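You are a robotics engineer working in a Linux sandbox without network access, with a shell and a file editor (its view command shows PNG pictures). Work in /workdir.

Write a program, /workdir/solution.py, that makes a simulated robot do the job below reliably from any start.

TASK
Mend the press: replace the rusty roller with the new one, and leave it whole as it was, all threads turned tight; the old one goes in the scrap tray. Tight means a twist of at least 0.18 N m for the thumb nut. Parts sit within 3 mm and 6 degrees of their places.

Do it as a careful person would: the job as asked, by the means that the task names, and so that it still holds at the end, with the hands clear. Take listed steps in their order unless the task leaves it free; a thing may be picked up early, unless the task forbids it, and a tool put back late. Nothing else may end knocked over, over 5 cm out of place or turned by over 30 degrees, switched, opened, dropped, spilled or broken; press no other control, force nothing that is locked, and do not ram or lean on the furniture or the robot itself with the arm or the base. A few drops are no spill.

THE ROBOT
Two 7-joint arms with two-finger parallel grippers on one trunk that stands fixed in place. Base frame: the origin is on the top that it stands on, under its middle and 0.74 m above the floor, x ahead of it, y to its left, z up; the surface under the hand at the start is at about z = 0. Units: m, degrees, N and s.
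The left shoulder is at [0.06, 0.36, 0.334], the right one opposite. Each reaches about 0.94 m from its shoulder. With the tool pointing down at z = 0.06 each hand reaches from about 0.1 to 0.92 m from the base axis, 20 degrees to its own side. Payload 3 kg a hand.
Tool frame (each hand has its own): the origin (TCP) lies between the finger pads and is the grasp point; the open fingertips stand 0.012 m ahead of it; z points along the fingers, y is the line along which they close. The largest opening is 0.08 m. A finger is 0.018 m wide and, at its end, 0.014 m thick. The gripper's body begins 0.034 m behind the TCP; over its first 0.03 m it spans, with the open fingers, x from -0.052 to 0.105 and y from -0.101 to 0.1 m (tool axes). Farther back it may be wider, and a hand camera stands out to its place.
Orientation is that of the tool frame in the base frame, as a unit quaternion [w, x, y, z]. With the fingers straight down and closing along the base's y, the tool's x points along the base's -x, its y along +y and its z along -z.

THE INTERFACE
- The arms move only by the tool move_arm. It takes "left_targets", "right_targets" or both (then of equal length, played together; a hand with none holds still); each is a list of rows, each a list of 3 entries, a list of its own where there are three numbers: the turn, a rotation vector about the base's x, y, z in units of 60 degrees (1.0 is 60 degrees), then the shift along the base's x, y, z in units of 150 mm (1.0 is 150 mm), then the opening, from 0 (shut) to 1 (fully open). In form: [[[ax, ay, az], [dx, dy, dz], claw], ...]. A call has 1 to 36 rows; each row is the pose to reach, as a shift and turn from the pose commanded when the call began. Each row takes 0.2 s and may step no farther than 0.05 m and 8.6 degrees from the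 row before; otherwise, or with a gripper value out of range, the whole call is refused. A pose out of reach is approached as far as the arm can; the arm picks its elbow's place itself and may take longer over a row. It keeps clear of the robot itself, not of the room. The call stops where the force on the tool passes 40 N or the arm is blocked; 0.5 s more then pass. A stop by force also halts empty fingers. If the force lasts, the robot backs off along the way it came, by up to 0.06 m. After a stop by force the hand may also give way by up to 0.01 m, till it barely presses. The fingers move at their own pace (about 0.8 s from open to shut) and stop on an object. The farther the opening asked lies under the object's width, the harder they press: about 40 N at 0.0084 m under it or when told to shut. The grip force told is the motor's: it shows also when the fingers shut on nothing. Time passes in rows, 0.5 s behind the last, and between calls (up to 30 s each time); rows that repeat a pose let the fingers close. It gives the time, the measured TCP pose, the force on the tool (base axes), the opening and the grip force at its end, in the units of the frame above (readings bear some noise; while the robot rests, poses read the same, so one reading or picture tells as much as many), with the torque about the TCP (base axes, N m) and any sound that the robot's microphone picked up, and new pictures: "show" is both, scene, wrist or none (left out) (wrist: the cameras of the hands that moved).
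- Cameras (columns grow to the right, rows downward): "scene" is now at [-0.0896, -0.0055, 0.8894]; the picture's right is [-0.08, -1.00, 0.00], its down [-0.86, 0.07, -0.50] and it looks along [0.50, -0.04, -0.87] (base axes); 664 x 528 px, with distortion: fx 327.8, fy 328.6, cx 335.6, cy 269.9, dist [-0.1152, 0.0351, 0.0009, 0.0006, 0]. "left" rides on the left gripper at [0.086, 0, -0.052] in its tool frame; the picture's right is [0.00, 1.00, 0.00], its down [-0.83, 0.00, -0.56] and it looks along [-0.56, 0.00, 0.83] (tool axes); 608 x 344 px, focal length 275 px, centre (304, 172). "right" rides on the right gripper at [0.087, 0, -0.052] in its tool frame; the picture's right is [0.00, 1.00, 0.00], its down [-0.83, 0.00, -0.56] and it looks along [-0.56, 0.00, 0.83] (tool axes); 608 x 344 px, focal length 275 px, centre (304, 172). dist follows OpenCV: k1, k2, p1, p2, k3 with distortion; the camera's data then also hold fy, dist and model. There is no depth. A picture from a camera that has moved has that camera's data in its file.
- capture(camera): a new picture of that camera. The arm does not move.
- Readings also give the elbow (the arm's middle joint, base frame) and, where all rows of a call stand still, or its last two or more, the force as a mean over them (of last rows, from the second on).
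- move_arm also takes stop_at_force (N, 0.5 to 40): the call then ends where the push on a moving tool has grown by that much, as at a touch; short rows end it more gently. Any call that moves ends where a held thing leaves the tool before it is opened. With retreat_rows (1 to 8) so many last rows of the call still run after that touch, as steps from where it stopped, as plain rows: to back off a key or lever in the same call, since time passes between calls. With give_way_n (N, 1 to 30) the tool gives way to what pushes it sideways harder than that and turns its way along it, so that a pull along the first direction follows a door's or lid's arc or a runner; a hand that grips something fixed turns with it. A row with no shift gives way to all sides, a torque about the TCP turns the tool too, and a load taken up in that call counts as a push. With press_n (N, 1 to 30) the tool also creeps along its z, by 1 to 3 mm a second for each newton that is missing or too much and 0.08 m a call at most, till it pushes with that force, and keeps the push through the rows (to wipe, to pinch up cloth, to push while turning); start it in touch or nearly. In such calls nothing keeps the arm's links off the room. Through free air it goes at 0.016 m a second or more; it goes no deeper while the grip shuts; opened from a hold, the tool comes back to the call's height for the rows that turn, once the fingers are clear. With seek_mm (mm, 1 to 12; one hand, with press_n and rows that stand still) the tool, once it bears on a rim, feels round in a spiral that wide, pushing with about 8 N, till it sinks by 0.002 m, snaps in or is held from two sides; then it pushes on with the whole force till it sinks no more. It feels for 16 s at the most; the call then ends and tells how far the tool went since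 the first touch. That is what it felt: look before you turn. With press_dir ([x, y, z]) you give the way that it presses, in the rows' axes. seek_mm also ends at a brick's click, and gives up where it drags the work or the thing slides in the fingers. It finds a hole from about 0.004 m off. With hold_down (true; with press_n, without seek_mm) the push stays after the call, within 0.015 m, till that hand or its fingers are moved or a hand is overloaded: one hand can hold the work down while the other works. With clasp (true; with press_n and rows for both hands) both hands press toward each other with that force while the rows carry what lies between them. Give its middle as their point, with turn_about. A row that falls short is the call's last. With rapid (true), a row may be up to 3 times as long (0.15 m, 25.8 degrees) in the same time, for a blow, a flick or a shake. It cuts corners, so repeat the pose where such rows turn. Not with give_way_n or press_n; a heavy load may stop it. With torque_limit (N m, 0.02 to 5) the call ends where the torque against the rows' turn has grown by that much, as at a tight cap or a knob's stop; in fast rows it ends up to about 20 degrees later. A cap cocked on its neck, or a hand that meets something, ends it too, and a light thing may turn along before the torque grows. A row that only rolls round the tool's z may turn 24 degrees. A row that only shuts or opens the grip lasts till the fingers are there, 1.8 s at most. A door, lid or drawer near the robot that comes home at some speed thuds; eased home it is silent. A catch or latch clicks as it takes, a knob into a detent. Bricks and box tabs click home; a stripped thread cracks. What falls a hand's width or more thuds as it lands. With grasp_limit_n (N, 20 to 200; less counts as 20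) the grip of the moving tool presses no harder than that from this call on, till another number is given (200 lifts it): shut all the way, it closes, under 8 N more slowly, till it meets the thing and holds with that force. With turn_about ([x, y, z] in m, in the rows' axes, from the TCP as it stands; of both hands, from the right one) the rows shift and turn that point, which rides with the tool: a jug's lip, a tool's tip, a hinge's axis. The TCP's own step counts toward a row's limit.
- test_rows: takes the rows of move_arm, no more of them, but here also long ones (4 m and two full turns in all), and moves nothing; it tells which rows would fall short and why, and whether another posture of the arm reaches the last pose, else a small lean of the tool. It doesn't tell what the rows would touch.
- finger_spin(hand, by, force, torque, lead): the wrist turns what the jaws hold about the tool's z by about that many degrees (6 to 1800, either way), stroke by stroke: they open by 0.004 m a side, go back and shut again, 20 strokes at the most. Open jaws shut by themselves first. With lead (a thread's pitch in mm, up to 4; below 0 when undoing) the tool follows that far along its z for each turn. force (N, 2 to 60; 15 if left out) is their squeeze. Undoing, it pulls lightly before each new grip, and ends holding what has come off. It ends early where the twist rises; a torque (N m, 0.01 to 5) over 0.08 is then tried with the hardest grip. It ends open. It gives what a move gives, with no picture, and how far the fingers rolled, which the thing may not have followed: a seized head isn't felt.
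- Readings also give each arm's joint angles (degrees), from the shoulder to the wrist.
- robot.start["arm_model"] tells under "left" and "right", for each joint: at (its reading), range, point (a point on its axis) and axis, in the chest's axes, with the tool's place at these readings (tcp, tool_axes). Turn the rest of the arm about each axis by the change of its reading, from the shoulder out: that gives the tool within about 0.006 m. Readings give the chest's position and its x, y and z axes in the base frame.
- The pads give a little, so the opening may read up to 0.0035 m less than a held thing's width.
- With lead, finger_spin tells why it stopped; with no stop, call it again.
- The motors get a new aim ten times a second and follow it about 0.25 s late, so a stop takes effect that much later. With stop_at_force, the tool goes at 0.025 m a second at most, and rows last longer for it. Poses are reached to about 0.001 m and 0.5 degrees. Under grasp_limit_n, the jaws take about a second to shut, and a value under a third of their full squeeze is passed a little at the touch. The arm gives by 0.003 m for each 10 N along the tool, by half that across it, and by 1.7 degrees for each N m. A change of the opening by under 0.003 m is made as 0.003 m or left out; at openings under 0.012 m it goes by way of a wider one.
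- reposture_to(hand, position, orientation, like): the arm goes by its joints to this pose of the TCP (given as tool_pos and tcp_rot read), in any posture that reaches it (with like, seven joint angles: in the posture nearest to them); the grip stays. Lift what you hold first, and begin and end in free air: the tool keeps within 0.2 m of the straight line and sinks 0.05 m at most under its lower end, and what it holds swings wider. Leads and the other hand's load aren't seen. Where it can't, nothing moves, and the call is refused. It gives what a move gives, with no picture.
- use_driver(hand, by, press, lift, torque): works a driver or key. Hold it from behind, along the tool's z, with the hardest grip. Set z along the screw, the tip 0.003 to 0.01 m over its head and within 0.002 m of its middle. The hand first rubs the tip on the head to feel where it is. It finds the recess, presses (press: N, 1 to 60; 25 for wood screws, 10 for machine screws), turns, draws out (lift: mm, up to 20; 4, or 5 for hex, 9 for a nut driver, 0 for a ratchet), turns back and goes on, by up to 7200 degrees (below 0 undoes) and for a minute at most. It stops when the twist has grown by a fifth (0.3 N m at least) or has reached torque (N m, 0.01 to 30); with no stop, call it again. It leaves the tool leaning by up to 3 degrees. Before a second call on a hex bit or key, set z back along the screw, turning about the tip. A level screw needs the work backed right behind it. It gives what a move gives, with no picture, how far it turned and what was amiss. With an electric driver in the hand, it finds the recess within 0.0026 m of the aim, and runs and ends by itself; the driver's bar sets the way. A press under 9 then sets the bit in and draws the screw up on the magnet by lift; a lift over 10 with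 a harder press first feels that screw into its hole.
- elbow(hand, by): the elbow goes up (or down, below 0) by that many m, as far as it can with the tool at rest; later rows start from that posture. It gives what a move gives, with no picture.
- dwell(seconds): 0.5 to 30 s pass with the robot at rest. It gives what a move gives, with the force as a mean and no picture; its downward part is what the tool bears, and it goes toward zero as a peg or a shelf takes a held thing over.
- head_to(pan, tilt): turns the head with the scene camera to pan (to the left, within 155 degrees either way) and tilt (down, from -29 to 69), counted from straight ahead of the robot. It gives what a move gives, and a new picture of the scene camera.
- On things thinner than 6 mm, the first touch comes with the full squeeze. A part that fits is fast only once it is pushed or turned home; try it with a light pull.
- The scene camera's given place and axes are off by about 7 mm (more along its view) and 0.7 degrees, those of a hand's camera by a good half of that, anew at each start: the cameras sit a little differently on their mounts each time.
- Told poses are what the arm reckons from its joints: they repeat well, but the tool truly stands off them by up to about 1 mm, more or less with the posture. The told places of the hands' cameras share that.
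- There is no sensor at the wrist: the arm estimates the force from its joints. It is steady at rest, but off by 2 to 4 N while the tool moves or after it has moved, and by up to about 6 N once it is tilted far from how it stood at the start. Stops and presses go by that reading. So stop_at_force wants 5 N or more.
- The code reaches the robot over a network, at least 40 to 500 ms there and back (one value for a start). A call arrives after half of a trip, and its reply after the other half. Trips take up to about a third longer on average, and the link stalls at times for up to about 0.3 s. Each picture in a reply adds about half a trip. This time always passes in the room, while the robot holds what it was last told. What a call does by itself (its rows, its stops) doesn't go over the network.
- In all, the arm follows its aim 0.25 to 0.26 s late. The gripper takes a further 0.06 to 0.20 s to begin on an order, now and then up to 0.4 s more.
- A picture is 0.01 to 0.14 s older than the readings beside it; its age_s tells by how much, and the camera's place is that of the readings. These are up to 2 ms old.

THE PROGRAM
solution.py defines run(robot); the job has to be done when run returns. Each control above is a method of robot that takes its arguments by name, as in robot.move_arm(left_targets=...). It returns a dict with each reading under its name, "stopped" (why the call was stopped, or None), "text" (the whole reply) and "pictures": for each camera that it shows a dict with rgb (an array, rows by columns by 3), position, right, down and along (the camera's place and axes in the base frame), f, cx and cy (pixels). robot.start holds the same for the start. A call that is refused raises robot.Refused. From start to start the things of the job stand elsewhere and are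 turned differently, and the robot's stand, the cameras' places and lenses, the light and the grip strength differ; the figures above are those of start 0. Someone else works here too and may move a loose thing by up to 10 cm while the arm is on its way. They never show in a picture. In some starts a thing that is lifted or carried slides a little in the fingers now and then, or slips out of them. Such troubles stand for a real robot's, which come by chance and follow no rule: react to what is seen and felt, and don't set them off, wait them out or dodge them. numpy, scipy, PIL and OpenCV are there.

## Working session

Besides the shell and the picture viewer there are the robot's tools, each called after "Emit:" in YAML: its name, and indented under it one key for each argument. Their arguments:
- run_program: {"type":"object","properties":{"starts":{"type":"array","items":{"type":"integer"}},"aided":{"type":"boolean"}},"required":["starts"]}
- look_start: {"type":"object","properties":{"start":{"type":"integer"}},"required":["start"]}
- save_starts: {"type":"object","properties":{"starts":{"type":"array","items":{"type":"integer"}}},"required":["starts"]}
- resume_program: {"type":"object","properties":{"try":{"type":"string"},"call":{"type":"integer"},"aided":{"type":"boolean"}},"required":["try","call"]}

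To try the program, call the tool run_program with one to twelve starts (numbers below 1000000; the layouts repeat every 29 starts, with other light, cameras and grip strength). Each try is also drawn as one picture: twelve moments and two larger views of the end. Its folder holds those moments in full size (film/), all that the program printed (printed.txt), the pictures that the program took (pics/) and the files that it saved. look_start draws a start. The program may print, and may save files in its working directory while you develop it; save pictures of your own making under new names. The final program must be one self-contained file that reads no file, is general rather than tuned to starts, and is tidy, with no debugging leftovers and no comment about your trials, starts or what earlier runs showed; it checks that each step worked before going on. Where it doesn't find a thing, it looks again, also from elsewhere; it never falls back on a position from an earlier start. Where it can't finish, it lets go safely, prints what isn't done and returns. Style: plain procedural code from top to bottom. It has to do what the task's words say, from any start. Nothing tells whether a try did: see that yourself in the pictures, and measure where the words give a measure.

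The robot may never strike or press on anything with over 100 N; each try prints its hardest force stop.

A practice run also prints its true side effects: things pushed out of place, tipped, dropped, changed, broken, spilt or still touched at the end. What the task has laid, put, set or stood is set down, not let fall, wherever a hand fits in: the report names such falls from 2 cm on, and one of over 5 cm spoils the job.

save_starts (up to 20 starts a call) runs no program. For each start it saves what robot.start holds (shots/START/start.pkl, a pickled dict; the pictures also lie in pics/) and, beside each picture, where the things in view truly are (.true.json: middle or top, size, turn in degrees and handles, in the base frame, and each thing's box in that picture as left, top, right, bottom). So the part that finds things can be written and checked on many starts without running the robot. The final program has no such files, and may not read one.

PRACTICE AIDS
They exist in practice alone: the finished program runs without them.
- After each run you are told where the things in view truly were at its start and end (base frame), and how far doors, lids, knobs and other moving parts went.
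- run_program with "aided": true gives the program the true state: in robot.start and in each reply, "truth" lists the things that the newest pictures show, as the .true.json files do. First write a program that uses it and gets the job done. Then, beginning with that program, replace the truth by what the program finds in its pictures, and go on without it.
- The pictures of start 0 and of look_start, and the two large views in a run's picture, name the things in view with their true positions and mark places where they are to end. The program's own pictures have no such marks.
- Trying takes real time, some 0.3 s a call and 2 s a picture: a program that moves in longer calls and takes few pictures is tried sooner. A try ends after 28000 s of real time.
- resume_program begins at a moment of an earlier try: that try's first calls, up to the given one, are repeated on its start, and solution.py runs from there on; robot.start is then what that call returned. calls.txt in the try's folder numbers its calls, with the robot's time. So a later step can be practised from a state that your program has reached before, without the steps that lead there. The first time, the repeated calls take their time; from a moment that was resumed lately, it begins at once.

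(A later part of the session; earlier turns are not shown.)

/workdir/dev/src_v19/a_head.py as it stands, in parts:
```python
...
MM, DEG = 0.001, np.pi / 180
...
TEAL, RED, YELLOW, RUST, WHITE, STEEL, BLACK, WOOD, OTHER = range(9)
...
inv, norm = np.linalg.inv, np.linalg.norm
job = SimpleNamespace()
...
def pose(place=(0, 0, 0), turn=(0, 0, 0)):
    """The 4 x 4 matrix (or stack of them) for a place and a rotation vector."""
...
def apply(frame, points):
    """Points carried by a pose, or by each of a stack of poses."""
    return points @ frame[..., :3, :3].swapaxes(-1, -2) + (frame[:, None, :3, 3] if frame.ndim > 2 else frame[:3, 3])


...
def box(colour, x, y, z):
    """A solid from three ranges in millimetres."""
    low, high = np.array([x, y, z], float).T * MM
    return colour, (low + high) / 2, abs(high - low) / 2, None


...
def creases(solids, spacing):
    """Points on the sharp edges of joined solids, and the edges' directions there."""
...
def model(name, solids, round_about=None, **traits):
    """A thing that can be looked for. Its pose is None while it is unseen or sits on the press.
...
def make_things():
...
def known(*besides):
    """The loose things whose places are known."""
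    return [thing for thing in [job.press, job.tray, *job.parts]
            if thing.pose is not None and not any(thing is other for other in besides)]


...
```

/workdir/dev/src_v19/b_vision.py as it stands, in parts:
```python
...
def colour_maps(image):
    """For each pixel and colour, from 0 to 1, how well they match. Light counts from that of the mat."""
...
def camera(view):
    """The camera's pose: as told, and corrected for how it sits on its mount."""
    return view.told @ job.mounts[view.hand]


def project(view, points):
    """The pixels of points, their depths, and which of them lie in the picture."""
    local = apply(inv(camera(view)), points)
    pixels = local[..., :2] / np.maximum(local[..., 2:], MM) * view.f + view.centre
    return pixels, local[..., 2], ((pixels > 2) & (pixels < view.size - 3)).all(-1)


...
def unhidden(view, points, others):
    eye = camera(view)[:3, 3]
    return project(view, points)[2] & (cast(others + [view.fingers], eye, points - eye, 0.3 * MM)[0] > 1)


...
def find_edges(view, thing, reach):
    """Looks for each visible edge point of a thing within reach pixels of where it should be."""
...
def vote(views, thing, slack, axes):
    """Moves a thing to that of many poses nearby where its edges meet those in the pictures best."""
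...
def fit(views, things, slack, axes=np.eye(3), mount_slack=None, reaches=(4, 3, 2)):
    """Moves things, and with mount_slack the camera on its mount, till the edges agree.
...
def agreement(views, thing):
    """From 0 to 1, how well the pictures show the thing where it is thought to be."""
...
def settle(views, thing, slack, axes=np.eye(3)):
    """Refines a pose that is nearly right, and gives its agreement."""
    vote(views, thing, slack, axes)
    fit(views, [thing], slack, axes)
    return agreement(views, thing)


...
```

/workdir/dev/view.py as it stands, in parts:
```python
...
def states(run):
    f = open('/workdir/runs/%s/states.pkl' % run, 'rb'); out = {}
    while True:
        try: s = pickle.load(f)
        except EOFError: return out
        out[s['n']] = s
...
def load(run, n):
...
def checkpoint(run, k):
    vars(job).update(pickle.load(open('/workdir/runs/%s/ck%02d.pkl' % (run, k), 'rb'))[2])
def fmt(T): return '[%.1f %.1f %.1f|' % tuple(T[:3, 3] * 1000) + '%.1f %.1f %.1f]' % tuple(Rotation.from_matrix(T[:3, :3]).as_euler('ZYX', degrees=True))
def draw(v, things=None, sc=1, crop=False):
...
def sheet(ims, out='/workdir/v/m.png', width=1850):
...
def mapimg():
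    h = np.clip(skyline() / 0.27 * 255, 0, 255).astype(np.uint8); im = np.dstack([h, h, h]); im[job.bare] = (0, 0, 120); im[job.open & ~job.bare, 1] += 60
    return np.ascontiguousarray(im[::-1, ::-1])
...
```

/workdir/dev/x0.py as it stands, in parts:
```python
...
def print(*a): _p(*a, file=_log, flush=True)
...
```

```bash
cd /workdir/dev && cat > t_f5.py <<'EOF'
from view import *
import view, copy, os
np.set_printoptions(precision=2,suppress=True,linewidth=170)
D=pickle.load(open('calib.pkl','rb')); make_things()
def pads(tool,gap,zt,yb,yd,zd):
    g=gap/2/MM
    solids=[box(BLACK,x,((g+2)*s,(g+y)*s),(zd,zt)) for x,y in (((-8.75,8.75),yd),((7,8.75),yb)) for s in (-1,1)]
    t=model('pads',solids); p,a=creases(solids,.7*MM); k=abs(p[:,1])>(g+3)*MM; t.creases=p[k],a[k]; t.pose=tool; return t
par=np.array([9.5,9.7,8.8,-5])
for it in range(4):
    rows=[]; ims=[]
    for (run,hand),d in list(D.items())[:24]:
        views=d['views']; rigs=[inv(v.tool)@v.told for v in views]; rig=pose(np.mean([r[:3,3] for r in rigs],0),Rotation.from_matrix([r[:3,:3] for r in rigs]).mean().as_rotvec())
        job.mounts={hand:d['mount1']}; v=copy.copy(views[0]); v.image=np.mean([w.image for w in views],0); v.colours=colour_maps(v.image); v.told=rig
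        t=pads(np.eye(4),.08,*par); v.fingers=t; v.rgb=v.image.astype(np.uint8)
        q=settle([v],t,np.array([2*MM]*3+[0]*3)) if 0 else (vote([v],t,np.array([2*MM]*3+[0]*3),np.eye(3)),fit([v],[t],np.array([2*MM]*3+[0]*3)))
        e=find_edges(v,t,2); own=apply(inv(t.pose),e.points)*1e3; groups=[(own[:,2]>par[0]-.01)&(own[:,0]>8.7),(abs(own[:,1])>40+par[1]-.01)&(own[:,0]>8.7),(abs(abs(own[:,1])-40-par[2])<.01)&(own[:,2]<par[3]+.01),(own[:,0]<-8.7)&(own[:,2]<par[3]+.01)]
        dirs=[np.array([0,0,1.]),None,None,np.array([0,0,1.])]; r=[]
        for gk,dk in zip(groups,dirs):
            dd=np.tile(dk,(len(own),1)) if dk is not None else np.sign(own[:,1:2])*Y
            sens=((project(v,e.points+dd*MM)[0]-e.pixels)*e.across).sum(1)
            w=e.weight*gk*(abs(e.offset)<1.5); r.append((w*e.offset*sens).sum()/(w*sens*sens).sum() if w.sum()>1 else np.nan)
        rows.append(np.r_[t.pose[:3,3]*1e3,r]); ims.append(draw(v,[t],3)[235*3:344*3,110*3:260*3])
    a=np.array(rows); m=np.nanmean(a,0); print(par,m,np.nanstd(a,0))
    par=par+m[3:]+np.array([m[2],0,0,m[2]])
    par[1]+=m[0]*50/77.5; par[2]+=m[0]*50/77.5*0
print(a); sheet(ims[:12])
EOF
python3 t_f5.py
```

```text
[ 9.5  9.7  8.8 -5. ] [-0.04  0.03 -0.13  0.37 -0.03  0.02 -0.2 ] [0.23 0.22 0.31 0.17 0.02 0.04 0.07]
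[ 9.75  9.65  8.82 -5.33] [-0.05  0.03  0.17  0.04  0.03 -0.03 -0.13] [0.26 0.22 0.31 0.08 0.04 0.05 0.06]
[ 9.96  9.64  8.79 -5.29] [-0.08  0.03  0.09 -0.06  0.05 -0.05 -0.08] [0.27 0.22 0.31 0.07 0.05 0.05 0.06]
[ 9.99  9.64  8.74 -5.28] [-0.06  0.03  0.05 -0.06  0.04 -0.03 -0.05] [0.26 0.22 0.31 0.08 0.04 0.05 0.06]
[[ 0.21 -0.26 -0.07 -0.12  0.05 -0.07 -0.08]
 [-0.09 -0.04 -0.02 -0.08  0.04 -0.04 -0.01]
 [ 0.14 -0.07  0.51 -0.09  0.03 -0.03 -0.14]
 [ 0.22  0.23 -0.14 -0.01 -0.01  0.03   nan]
 [ 0.02 -0.11 -0.08 -0.08  0.09 -0.08 -0.12]
 [ 0.19  0.03 -0.21  0.03 -0.02  0.03   nan]
 [-0.07  0.08  0.76 -0.18  0.04 -0.02 -0.06]
 [ 0.17  0.34  0.29  0.08  0.    0.01   nan]
 [ 0.15 -0.24  0.61  0.05 -0.04  0.12   nan]
 [-0.86 -0.16  0.11 -0.15  0.11 -0.08  0.  ]
 [ 0.24 -0.08  0.04 -0.14  0.05 -0.07 -0.07]
 [ 0.01  0.37  0.15 -0.05  0.05 -0.1  -0.06]
 [ 0.14 -0.05 -0.12  0.01  0.03 -0.03 -0.04]
 [-0.01  0.11  0.49  0.02 -0.    0.02   nan]
 [-0.22 -0.36  0.39 -0.21  0.15 -0.07 -0.01]
 [ 0.07  0.36  0.13 -0.03  0.02 -0.01 -0.04]
 [-0.59  0.08 -0.39 -0.13  0.1  -0.07 -0.06]
 [-0.22  0.21 -0.19  0.05 -0.   -0.02   nan]
 [ 0.08 -0.24  0.01 -0.01  0.05 -0.05 -0.04]
 [-0.1   0.14 -0.28 -0.07  0.06 -0.04 -0.05]
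 [-0.37 -0.2  -0.29 -0.03  0.03 -0.06 -0.12]
 [-0.16  0.22 -0.21 -0.15  0.07 -0.09  0.1 ]
 [-0.27 -0.01 -0.03 -0.11  0.08 -0.05  0.01]
 [-0.16  0.39 -0.39 -0.02  0.02 -0.03 -0.13]]
```

View /workdir/v/m.png

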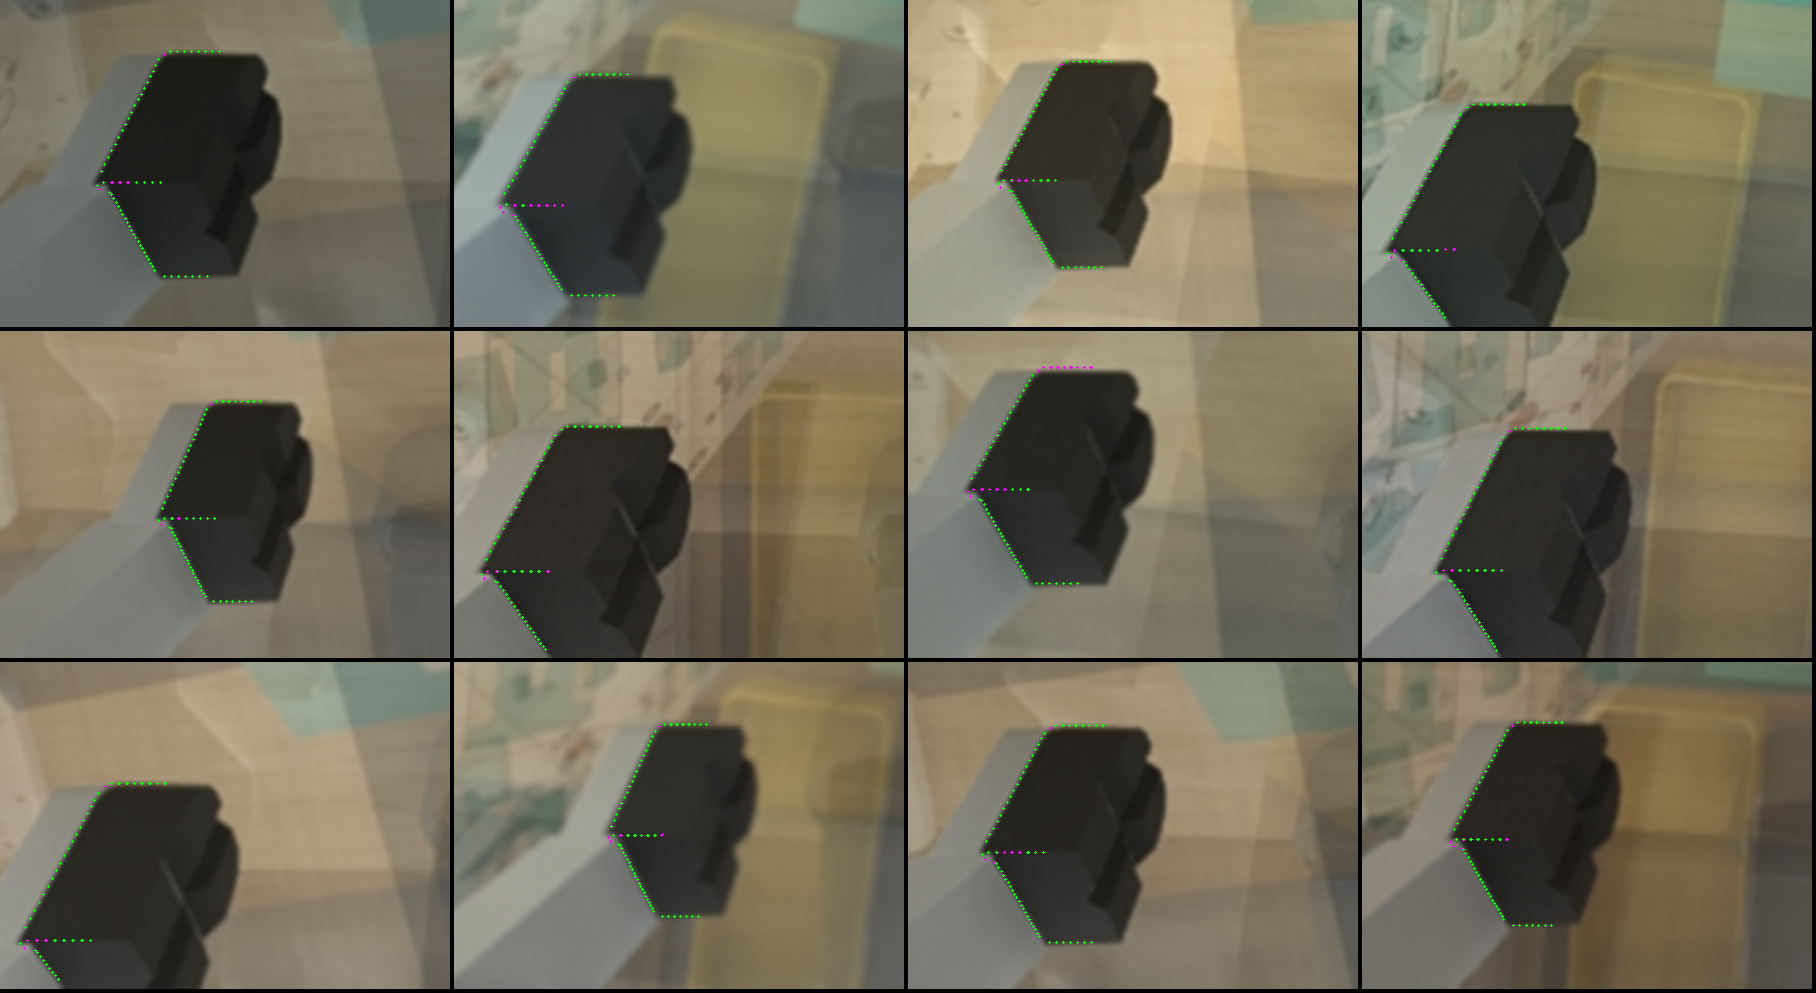

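```bash
cd /workdir/dev && cat > t_map.py <<'EOF'
from view import *
ims=[]
for run in ('019_start34','019_start30','019_start26','019_start33','019_start28'):
    checkpoint(run,0); ims.append(mapimg()); 
    print(run, job.press.pose[:2,3], 'open max x', job.cells[job.open][:,0].max(), np.percentile(job.cells[job.open][:,0],[99,99.9]), 'mat', job.cells[job.mat][:,0].max())
sheet(ims)
EOF
python3 t_map.py; tail -22 ../runs/019_start34/log.txt | cut -c1-330; cd ../runs;  grep -v "sink\|hold" 019_start33/log.txt | awk '/===== 6 /{p=1} /===== 8 /{p=0} p' | cut -c1-200
```

```text
019_start34 [3.55321109e-01 3.23936339e-04] open max x 0.72 [0.712 0.72 ] mat 0.504
019_start30 [ 0.30381141 -0.04971021] open max x 0.76 [0.66  0.668] mat 0.452
019_start26 [0.35370175 0.05009629] open max x 0.716 [0.708 0.716] mat 0.504
019_start33 [0.30541328 0.00122947] open max x 0.6679999999999999 [0.66  0.668] mat 0.456
019_start28 [ 0.35524274 -0.04919252] open max x 0.72 [0.712 0.72 ] mat 0.504
 1895.6 #945    search right thumb nut 1 0.51 [422.5 -41.3 22.1|24.3 0.3 -84.0] T?
 1919.9 #960    search right thumb nut 3 0.00 [468.3 -40.0 24.4|17.5 -72.1 15.2] err(87.9 -104.2 -120.2) yaw94 tilt0/73
 1931.3 #964    search right thumb nut 1 0.00 [265.6 -56.6 24.2|-164.8 -0.8 -92.1] err(-106.3 -124.3 -123.1) yaw94 tilt0/92
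 1937.7 #968    search right thumb nut 1 0.72 [335.6 53.6 23.3|-1.7 0.0 90.0] err(-38.7 -14.4 -123.7) yaw94 tilt0/90
 1958.9 #982    search right thumb nut 3 0.00 [361.2 0.4 165.3|102.4 9.9 -38.7] err(-17.9 -59.6 24.5) yaw94 tilt0/40
 1970.1 #987    search right thumb nut 1 0.21 [671.8 66.4 13.4|-59.5 0.2 -87.4] err(304.7 10.5 -133.2) yaw94 tilt0/87
 1970.1 #989    !! move_arm stopped in row 8 (left hand): the force on the tool passed its limit at 40 N (the readings are from after the stop); the commanded pose is now the measured one [] [-8.2, 28.4, 38.8, 98.8, -30.3, 58.9, -91.1]
 1973.5 #989    XX Setback the hand met something: stopped in row 8 (left hand): the force on the tool passed its limit at 40 N (the readings are from after the stop); the commanded pose is now the measured one
 1974.8 #991  reposture [-8.3, 25.7, 39.9, 95.2, -27.5, 65.1, -93.2] [51.3, -15.9, -0.4, 131.8, 0.0, 64.1, -44.9] None
 1977.3 #991  find right thumb nut
 1977.3 #993    !! move_arm stopped in row 20 (left hand): the arm was blocked (hand on something outside); the commanded pose is now the measured one [] [33.5, 28.5, -9.7, 72.1, 7.5, 98.4, 8.3]
 1983.1 #993    XX Setback the hand met something: stopped in row 20 (left hand): the arm was blocked (hand on something outside); the commanded pose is now the measured one
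 1983.1 #993  find right thumb nut
 1983.1 #995    !! move_arm stopped in row 3 (left hand): the arm was blocked (hand on something outside); the commanded pose is now the measured one [] [33.3, 27.9, -9.7, 72.5, 8.5, 99.7, 10.0]
 1985.5 #995    XX Setback the hand met something: stopped in row 3 (left hand): the arm was blocked (hand on something outside); the commanded pose is now the measured one
 1985.5 #995  find right thumb nut
 1985.5 #997    !! move_arm stopped in row 3 (left hand): the arm was blocked (hand on something outside); the commanded pose is now the measured one [] [32.3, 30.5, -9.7, 68.3, 9.2, 101.6, 10.5]
 1987.2 #997    XX Setback the hand met something: stopped in row 3 (left hand): the arm was blocked (hand on something outside); the commanded pose is now the measured one
 1987.2 #997  find right thumb nut
 1987.2 #999    !! move_arm stopped in row 2 (left hand): the arm was blocked (hand on something outside); the commanded pose is now the measured one [] [32.3, 30.6, -9.7, 68.1, 9.2, 101.8, 10.5]
 1988.2 #999    XX Setback the hand met something: stopped in row 2 (left hand): the arm was blocked (hand on something outside); the commanded pose is now the measured one
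 1994.3 #1001 END real 3576 looks 213
  699.9 #202  ===== 6 scrap rusty roller real 1489
  699.9 #203  grip [-0.0 -0.0 3.0|-90.0 0.0 180.0] 0.032 tool [305.2 1.1 106.1|-90.2 0.0 -180.0]
  707.5 #207  there press True [304.8 1.1 10.1|-0.1 0.0 0.0] err(0.8 1.1 1.1) yaw-90 tilt0/0 0.75 0.75 0.33 0.03
  715.2 #210  jaws 0.0313 [304.8 0.9 106.6|-90.2 -0.0 180.0] [-1.2, -1.4, 1.2] [34.6, 8.3, 19.9, 149.5, -7.3, 22.8, -28.7]
  725.1 #216  find scrap tray
  733.5 #220    search scrap tray 1 0.55 [390.7 246.1 10.1|179.9 0.0 0.0] err(0.7 16.1 1.1) yaw-90 tilt0/0
  756.9 #231    search scrap tray 3 0.12 [390.2 231.3 10.1|179.8 0.0 0.0] err(0.2 1.3 1.1) yaw-90 tilt0/0
  773.6 #236    search scrap tray 1 0.66 [389.7 243.7 10.1|179.0 0.0 0.0] err(-0.3 13.7 1.1) yaw-90 tilt0/0
  790.8 #246    search scrap tray 3 0.10 [390.2 231.3 10.1|179.8 0.0 0.0] err(0.2 1.3 1.1) yaw-90 tilt0/0
  804.2 #250    search scrap tray 1 0.53 [392.1 176.9 10.1|-0.1 0.0 0.0] T?
  830.6 #264    search scrap tray 3 0.11 [390.4 251.3 10.1|0.1 0.0 0.0] err(0.4 21.3 1.1) yaw-90 tilt0/0
  846.2 #269    search scrap tray 1 0.83 [390.0 230.9 10.1|-0.2 0.0 0.0] err(-0.0 0.9 1.1) yaw-90 tilt0/0
  869.0 #283    search scrap tray 3 0.10 [390.2 231.2 10.1|-0.2 0.0 0.0] err(0.2 1.2 1.1) yaw-90 tilt0/0
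  880.8 #287    search scrap tray 1 0.00 [-90.7 5.7 1.1|-21.0 0.0 0.0] err(-480.7 -224.3 -7.9) yaw-90 tilt0/0
  891.8 #292    search scrap tray 1 0.72 [390.7 231.2 10.1|179.8 0.0 0.0] err(0.7 1.2 1.1) yaw-90 tilt0/0
  910.4 #302    search scrap tray 3 0.09 [390.4 231.1 10.1|-0.2 0.0 0.0] err(0.4 1.1 1.1) yaw-90 tilt0/0
  926.8 #307    search scrap tray 1 0.00 [389.9 151.1 10.1|-0.1 0.0 0.0] T?
  932.2 #310    search scrap tray 1 0.00 [516.1 -184.3 1.1|-111.1 0.0 0.0] T?
  940.5 #314    search scrap tray 1 0.77 [393.2 231.2 10.1|1.8 0.0 0.0] err(3.2 1.2 1.1) yaw-90 tilt0/0
  957.7 #324    search scrap tray 3 0.09 [390.2 231.1 10.1|-0.2 0.0 0.0] err(0.2 1.1 1.1) yaw-90 tilt0/0
  957.7 #324    XX Setback the scrap tray is nowhere to be seen
  965.9 #326  reposture [-87.8, -35.1, 136.6, 84.3, 21.9, 66.2, -148.8] [56.5, -20.6, -0.6, 136.2, -0.4, 64.4, -44.9] None
  971.2 #327  parking [368.0 -308.0 25.9|-90.2 0.2 -0.0]
  986.7 #333  jaws 0.0401 [368.2 -308.4 29.3|-180.0 0.1 -179.9] [-1.1, -1.4, 1.5] [11.4, 13.4, 1.0, 168.2, 10.6, -1.7, 1.9]
  990.2 #336  there rusty roller True [367.8 -307.4 25.9|-90.3 0.2 -0.0] err(-0.2 0.6 0.9) yaw180 tilt11/0 0.88 0.87 0.45 0.47
  998.7 #340  there press True [305.1 1.2 10.1|0.1 0.0 0.0] err(1.1 1.2 1.1) yaw-90 tilt0/0 0.78 0.78 0.78 0.78
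  998.7 #341  grip [-0.0 -0.0 3.0|-90.0 0.0 180.0] 0.032 tool [367.8 -307.4 28.9|179.7 -0.0 179.8]
 1008.1 #344  there rusty roller True [367.9 -307.4 25.9|-90.3 0.2 -0.0] err(-0.1 0.6 0.9) yaw180 tilt11/0 0.89 0.88 0.88 0.56
 1015.5 #347  jaws 0.0313 [368.2 -307.4 28.8|179.7 -0.0 179.7] [-2.3, -2.1, 0.5] [11.1, 13.6, 3.5, 167.8, 18.8, -1.5, -4.1]
 1027.8 #353  find scrap tray
 1036.0 #357    search scrap tray 1 0.75 [390.6 231.5 10.1|0.0 0.0 0.0] err(0.6 1.5 1.1) yaw-90 tilt0/0
 1059.5 #368    search scrap tray 3 0.10 [390.3 231.2 10.1|-0.2 0.0 0.0] err(0.3 1.2 1.1) yaw-90 tilt0/0
 1075.7 #373    search scrap tray 1 0.65 [440.4 293.2 10.1|-91.0 0.0 0.0] err(50.4 63.2 1.1) yaw-90 tilt0/0
 1091.3 #384    search scrap tray 3 0.61 [389.7 231.2 10.1|0.0 0.0 0.0] err(-0.3 1.2 1.1) yaw-90 tilt0/0
 1091.3 #384  -> [389.7 231.2 10.1|0.0 0.0 0.0] err(-0.3 1.2 1.1) yaw-90 tilt0/0
 1091.3 #384  there scrap tray False [389.7 231.2 10.1|0.0 0.0 0.0] err(-0.3 1.2 1.1) yaw-90 tilt0/0 0.20 0.21 0.17 0.61
 1102.4 #387  there scrap tray True [390.1 231.8 10.1|-0.0 0.0 0.0] err(0.1 1.8 1.1) yaw-90 tilt0/0 0.64 0.58 0.45 0.44
 1113.1 #393  jaws 0.0401 [389.9 231.8 33.0|-89.7 0.6 -179.9] [-0.8, 0.1, 0.2] [54.4, 46.9, 7.1, 95.3, -8.3, 37.7, -24.5]
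 1116.6 #396  find rusty roller
 1125.2 #400    search rusty roller 1 0.75 [390.6 233.2 30.3|180.0 0.6 0.0] err(0.6 1.2 1.3) yaw-90 tilt11/1
 1154.7 #415    search rusty roller 3 0.82 [390.2 232.6 29.2|0.1 -0.4 0.6] err(0.2 0.6 0.2) yaw-90 tilt11/1
 1154.7 #415  -> [390.2 232.6 29.2|0.1 -0.4 0.6] err(0.2 0.6 0.2) yaw-90 tilt11/1
 1154.7 #415  there rusty roller False [390.2 232.6 29.2|0.1 -0.4 0.6] err(0.2 0.6 0.2) yaw-90 tilt11/1 0.82 0.82 0.82 0.48
 1154.7 #415  ===== 7 put_on new roller real 2243
 1179.7 #422  there press True [304.9 1.3 10.1|0.3 0.0 0.0] err(0.9 1.3 1.1) yaw-90 tilt0/0 0.81 0.81 0.11 0.15
 1179.7 #423  grip [0.0 0.0 3.0|90.0 0.0 180.0] 0.032 tool [258.7 -238.4 29.0|89.0 0.0 180.0]
 1187.1 #426  there new roller True [257.2 -238.0 26.0|-0.4 0.0 0.0] err(2.2 2.0 1.0) yaw-90 tilt11/0 0.61 0.59 0.03 0.25
 1194.5 #429  jaws 0.0313 [256.0 -237.8 29.3|89.7 0.0 -179.8] [-2.2, -0.6, 0.0] [69.0, 40.8, 2.8, 107.5, -3.1, 31.8, -16.6]
 1204.8 #435  there press True [305.0 0.8 10.1|0.8 0.0 0.0] err(0.0 0.8 1.1) yaw-90 tilt0/0 0.60 0.61 0.30 0.20
 1215.8 #438  jaws 0.0401 [304.5 3.1 106.3|90.4 0.3 179.7] [-0.5, 0.3, 1.3] [53.9, 7.2, 1.6, 150.5, -0.7, 21.8, -33.4]
 1219.3 #441  seated new roller [-0.3 0.6 -1.1|-0.1 0.0 0.7] err(-0.2 0.4 -0.0) yaw-89 tilt11/1 0.58
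 1219.3 #441  there press True [304.6 1.5 10.1|0.4 0.0 0.0] err(-0.4 1.5 1.1) yaw-90 tilt0/0 0.53 0.09 0.15 0.53
```

View /workdir/v/m.png

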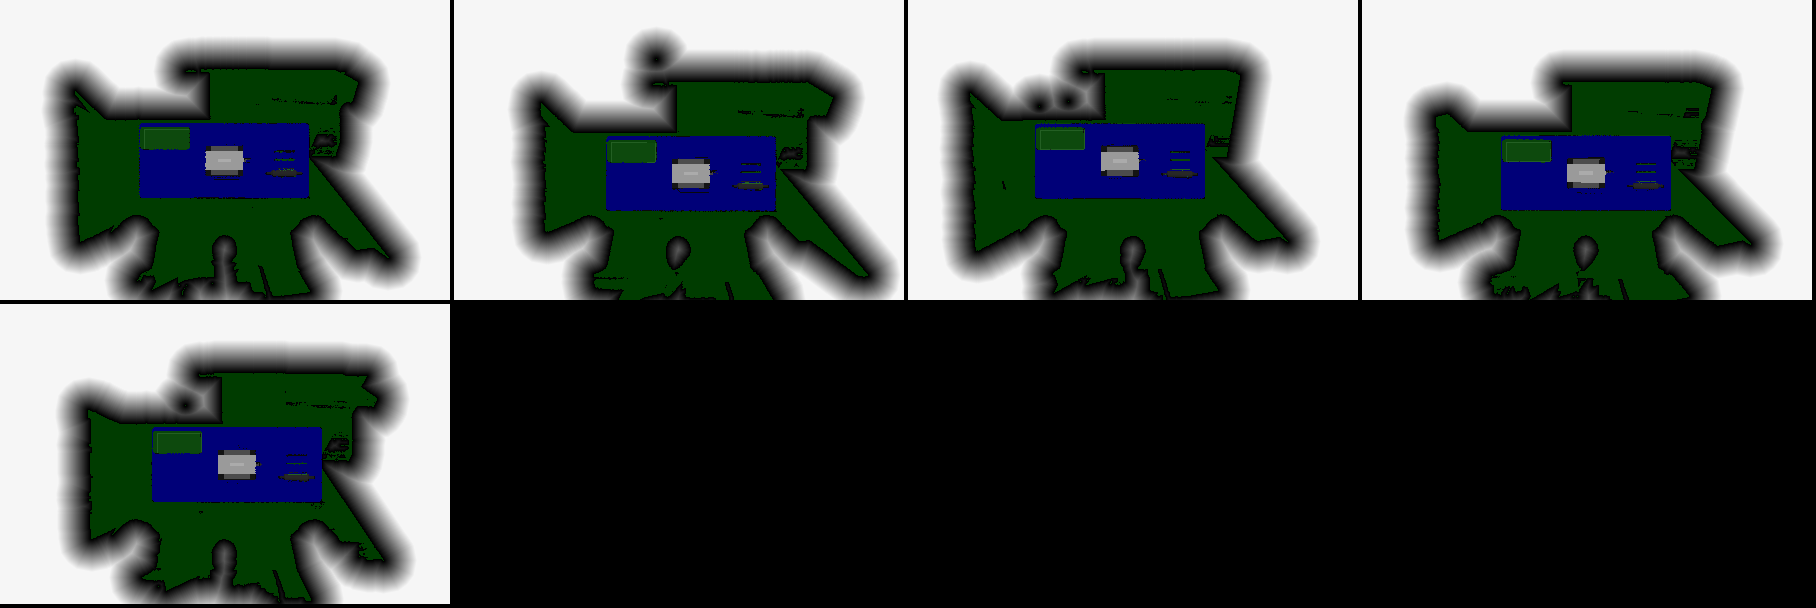

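```bash
cd /workdir/dev && cat > t_c.py <<'EOF'
from view import *
run=sys.argv[1]; ims=[]; k=int(sys.argv[2])
S=states(run)
for n in map(int,sys.argv[3:]):
    n=max(m for m in S if m<=n)
    v=load(run,n); ims+= [v.rgb, np.dstack([(v.colours[...,k]*255).astype(np.uint8),(v.colours[...,WOOD]*255).astype(np.uint8),(v.colours[...,BLACK]*255).astype(np.uint8)])]
    image=v.image; light = image.max(2); plain = light - image.min(2) < 0.19 * light
    mat = np.clip(np.median(np.r_[light[plain & (light < 95)], 60]), 35, 85); white = np.median(np.vstack([image[plain & (light > 1.7 * mat)], np.ones(3)]), 0); print(n,mat,white)
sheet(ims,width=1850)
EOF
python3 t_c.py 019_start33 2 216 225 228 231 396
```

```text
216 40.2937 [135.88887024 134.3008728  119.07308578]
225 59.704613 [159.64666748 160.20143127 143.08113098]
228 50.076523 [163.00419617 160.63597107 144.98408508]
231 63.492348 [152.74938965 150.11392212 134.09700012]
396 35.0 [132.11047363 130.5753479  114.6277771 ]
```

View /workdir/v/m.png

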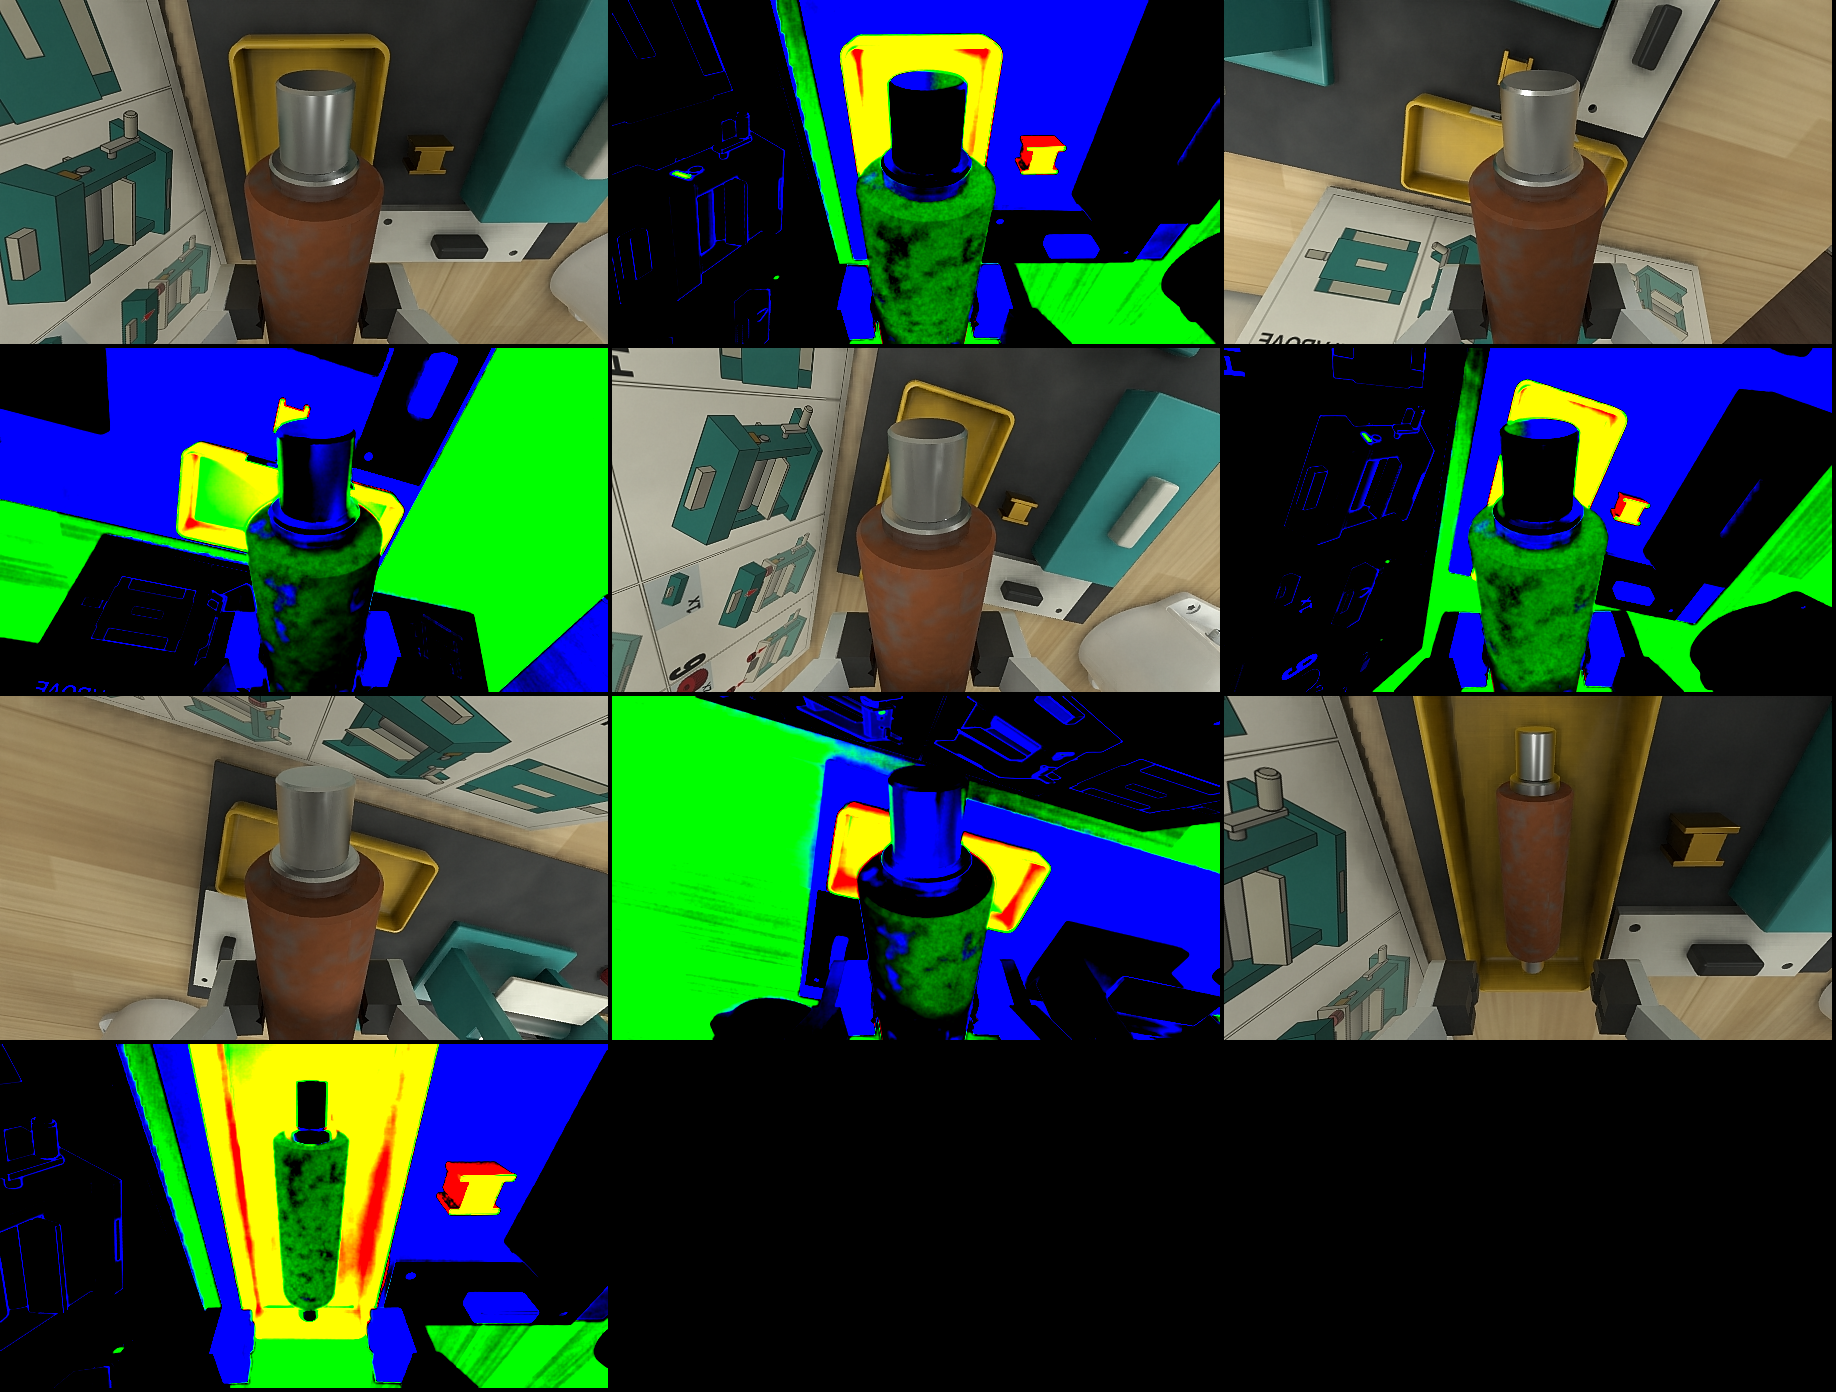

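```bash
cd /workdir/dev && awk '/===== 6 /{p=1} /===== 7 /{p=0} p' ../runs/019_start33/log.txt | grep hold | cut -c1-150; cat > t_d.py <<'EOF'
from view import *
checkpoint('019_start33',6)
ims=[]
for n in (216,353,387):
    v=load('019_start33',n); t=job.tray
    print(n,fmt(t.pose),agreement([v],t), [ (o.name,fmt(o.pose)) for o in known(t)])
    inner = apply(t.pose, t.middle + t.half / 2 * [[1, 1, 0], [1, -1, 0], [-1, 1, 0], [-1, -1, 0]])
    points, sides, colours = t.skin; points = apply(t.pose, points)
    area = np.maximum(0, ((camera(v)[:3, 3] - points) * (sides @ t.pose[:3, :3].T)).sum(1))
    seen = unhidden(v, points, known(t) + [t]); column, row = project(v, points[seen])[0].round().astype(int).T
    print(area[seen].sum()/area.sum(), area[seen] @ v.colours[row, column, colours[seen]]/area[seen].sum())
    ims.append(draw(v,None,2)[:, 250:950])
sheet(ims,width=2200)
EOF
python3 t_d.py
```

```text
  718.2 #212  hold [-0.1 -0.1 3.5|-89.9 -0.2 179.8] err(-0.1 0.8 1.7) yaw-90 tilt11/0 0.79
  980.2 #330  hold [0.2 0.8 3.3|-89.7 -0.4 180.0] err(0.9 1.5 1.2) yaw179 tilt11/0 0.81
 1018.5 #349  hold [-0.7 0.9 2.8|-90.0 -0.2 179.6] err(0.9 0.8 1.0) yaw180 tilt11/1 0.78
 1106.6 #390  hold [-0.4 -0.1 2.4|-89.8 -0.3 179.5] err(-0.2 1.4 1.6) yaw-90 tilt10/0 0.71
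216 [390.4 231.1 10.1|-0.3 0.0 0.0] 0.6048636080992099 [('press', '[304.8 1.1 10.1|-0.1 0.0 0.0]'), ('cover', '[231.8 181.0 10.2|-0.0 0.1 -0.0]'), ('top plate', '[263.7 300.5 10.2|89.8 0.1 -0.0]'), ('right thumb nut', '[344.7 -148.3 10.1|-14.6 -0.1 0.0]'), ('left thumb nut', '[408.1 -172.3 10.1|74.4 -0.2 0.0]'), ('right bearing block', '[312.1 212.1 10.1|0.4 -0.0 -0.0]'), ('left bearing block', '[384.5 -227.9 10.1|-90.0 -0.0 0.0]'), ('rusty roller', '[389.7 201.8 130.0|-0.3 -0.2 0.2]'), ('new roller', '[258.7 -238.4 26.0|-1.0 0.0 0.0]')]
0.2419429017757667 0.7545918469175988
353 [389.9 151.1 10.1|-0.1 0.0 0.0] 0.0 [('press', '[305.1 1.2 10.1|0.1 0.0 0.0]'), ('cover', '[231.8 181.0 10.2|-0.0 0.1 -0.0]'), ('top plate', '[263.7 300.5 10.2|89.8 0.1 -0.0]'), ('right thumb nut', '[344.7 -148.3 10.1|-14.6 -0.1 0.0]'), ('left thumb nut', '[408.1 -172.3 10.1|74.4 -0.2 0.0]'), ('right bearing block', '[312.1 212.1 10.1|0.4 -0.0 -0.0]'), ('left bearing block', '[384.5 -227.9 10.1|-90.0 -0.0 0.0]'), ('rusty roller', '[389.8 121.9 129.9|-0.2 -0.2 0.2]'), ('new roller', '[258.7 -238.4 26.0|-1.0 0.0 0.0]')]
0.2403731949466453 0.04111024289241707
387 [389.7 231.2 10.1|0.0 0.0 0.0] 0.5616730816501524 [('press', '[305.1 1.2 10.1|0.1 0.0 0.0]'), ('cover', '[231.8 181.0 10.2|-0.0 0.1 -0.0]'), ('top plate', '[263.7 300.5 10.2|89.8 0.1 -0.0]'), ('right thumb nut', '[344.7 -148.3 10.1|-14.6 -0.1 0.0]'), ('left thumb nut', '[408.1 -172.3 10.1|74.4 -0.2 0.0]'), ('right bearing block', '[312.1 212.1 10.1|0.4 -0.0 -0.0]'), ('left bearing block', '[384.5 -227.9 10.1|-90.0 -0.0 0.0]'), ('rusty roller', '[390.1 201.3 129.4|0.3 -0.1 -0.1]'), ('new roller', '[258.7 -238.4 26.0|-1.0 0.0 0.0]')]
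0.2422640195763268 0.733065539251028
```

View /workdir/v/m.png

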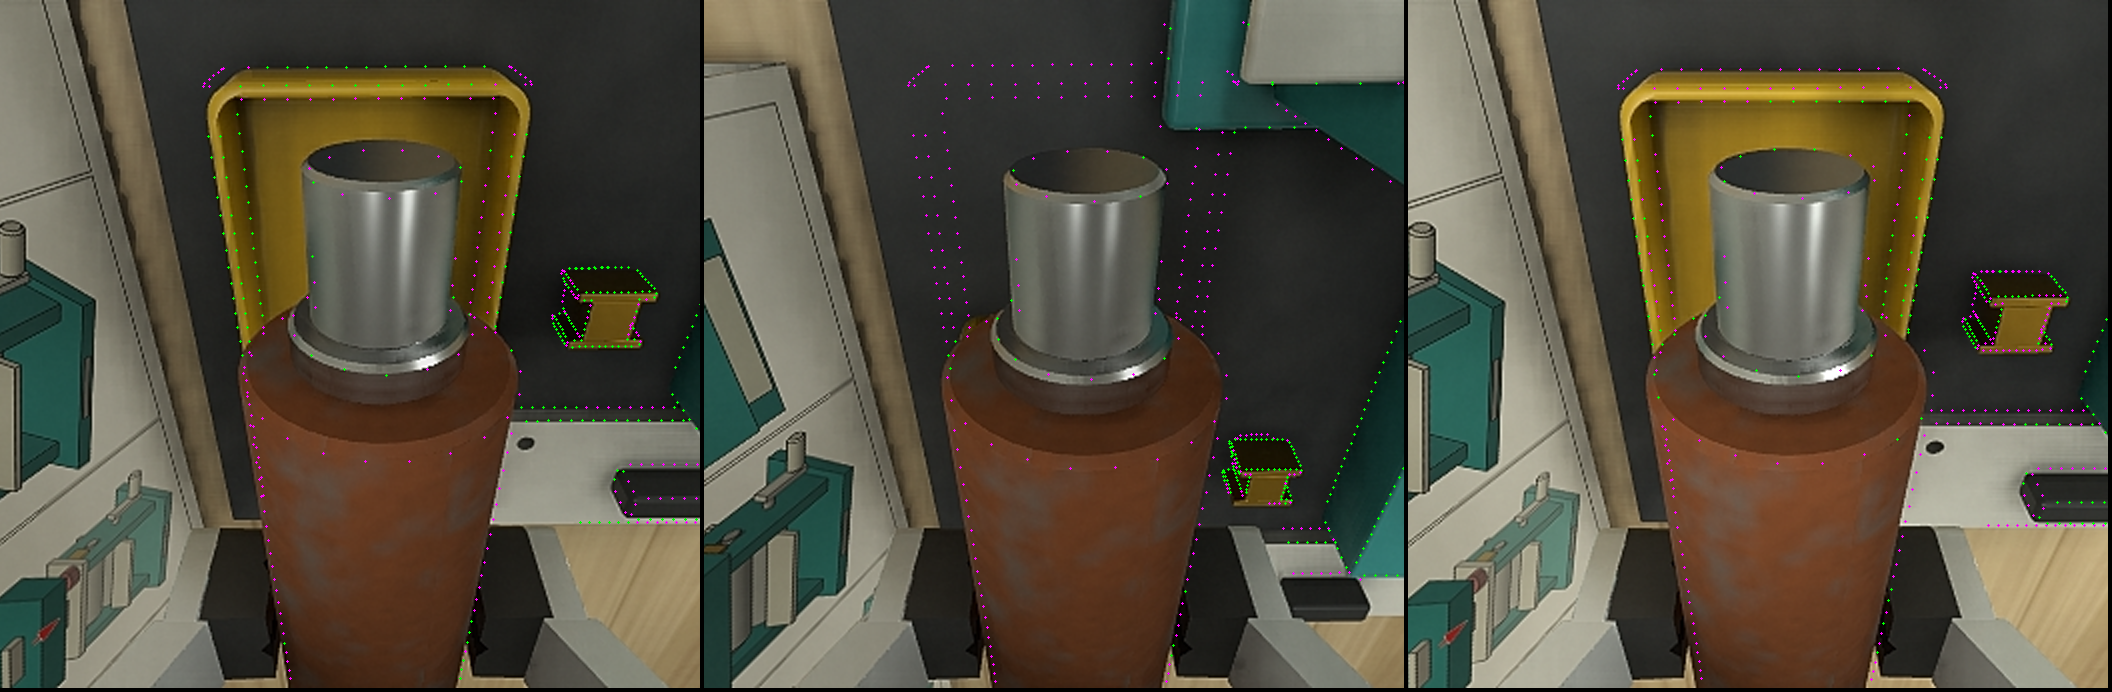

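```bash
cd /workdir/runs; grep -B9 -A12 "XX" 019_start26/log.txt | cut -c1-210; echo; grep -B8 -A8 "XX" 019_start36/log.txt | cut -c1-200; echo; grep -B6 -A3 "XX" 019_start37/log.txt | cut -c1-200; echo; grep -B3 -A14 "XX" 019_start31/log.txt | cut -c1-200; echo; grep -B3 -A12 "XX" 019_start24/log.txt | head -18 | cut -c1-200
```

```text
(no output)
```

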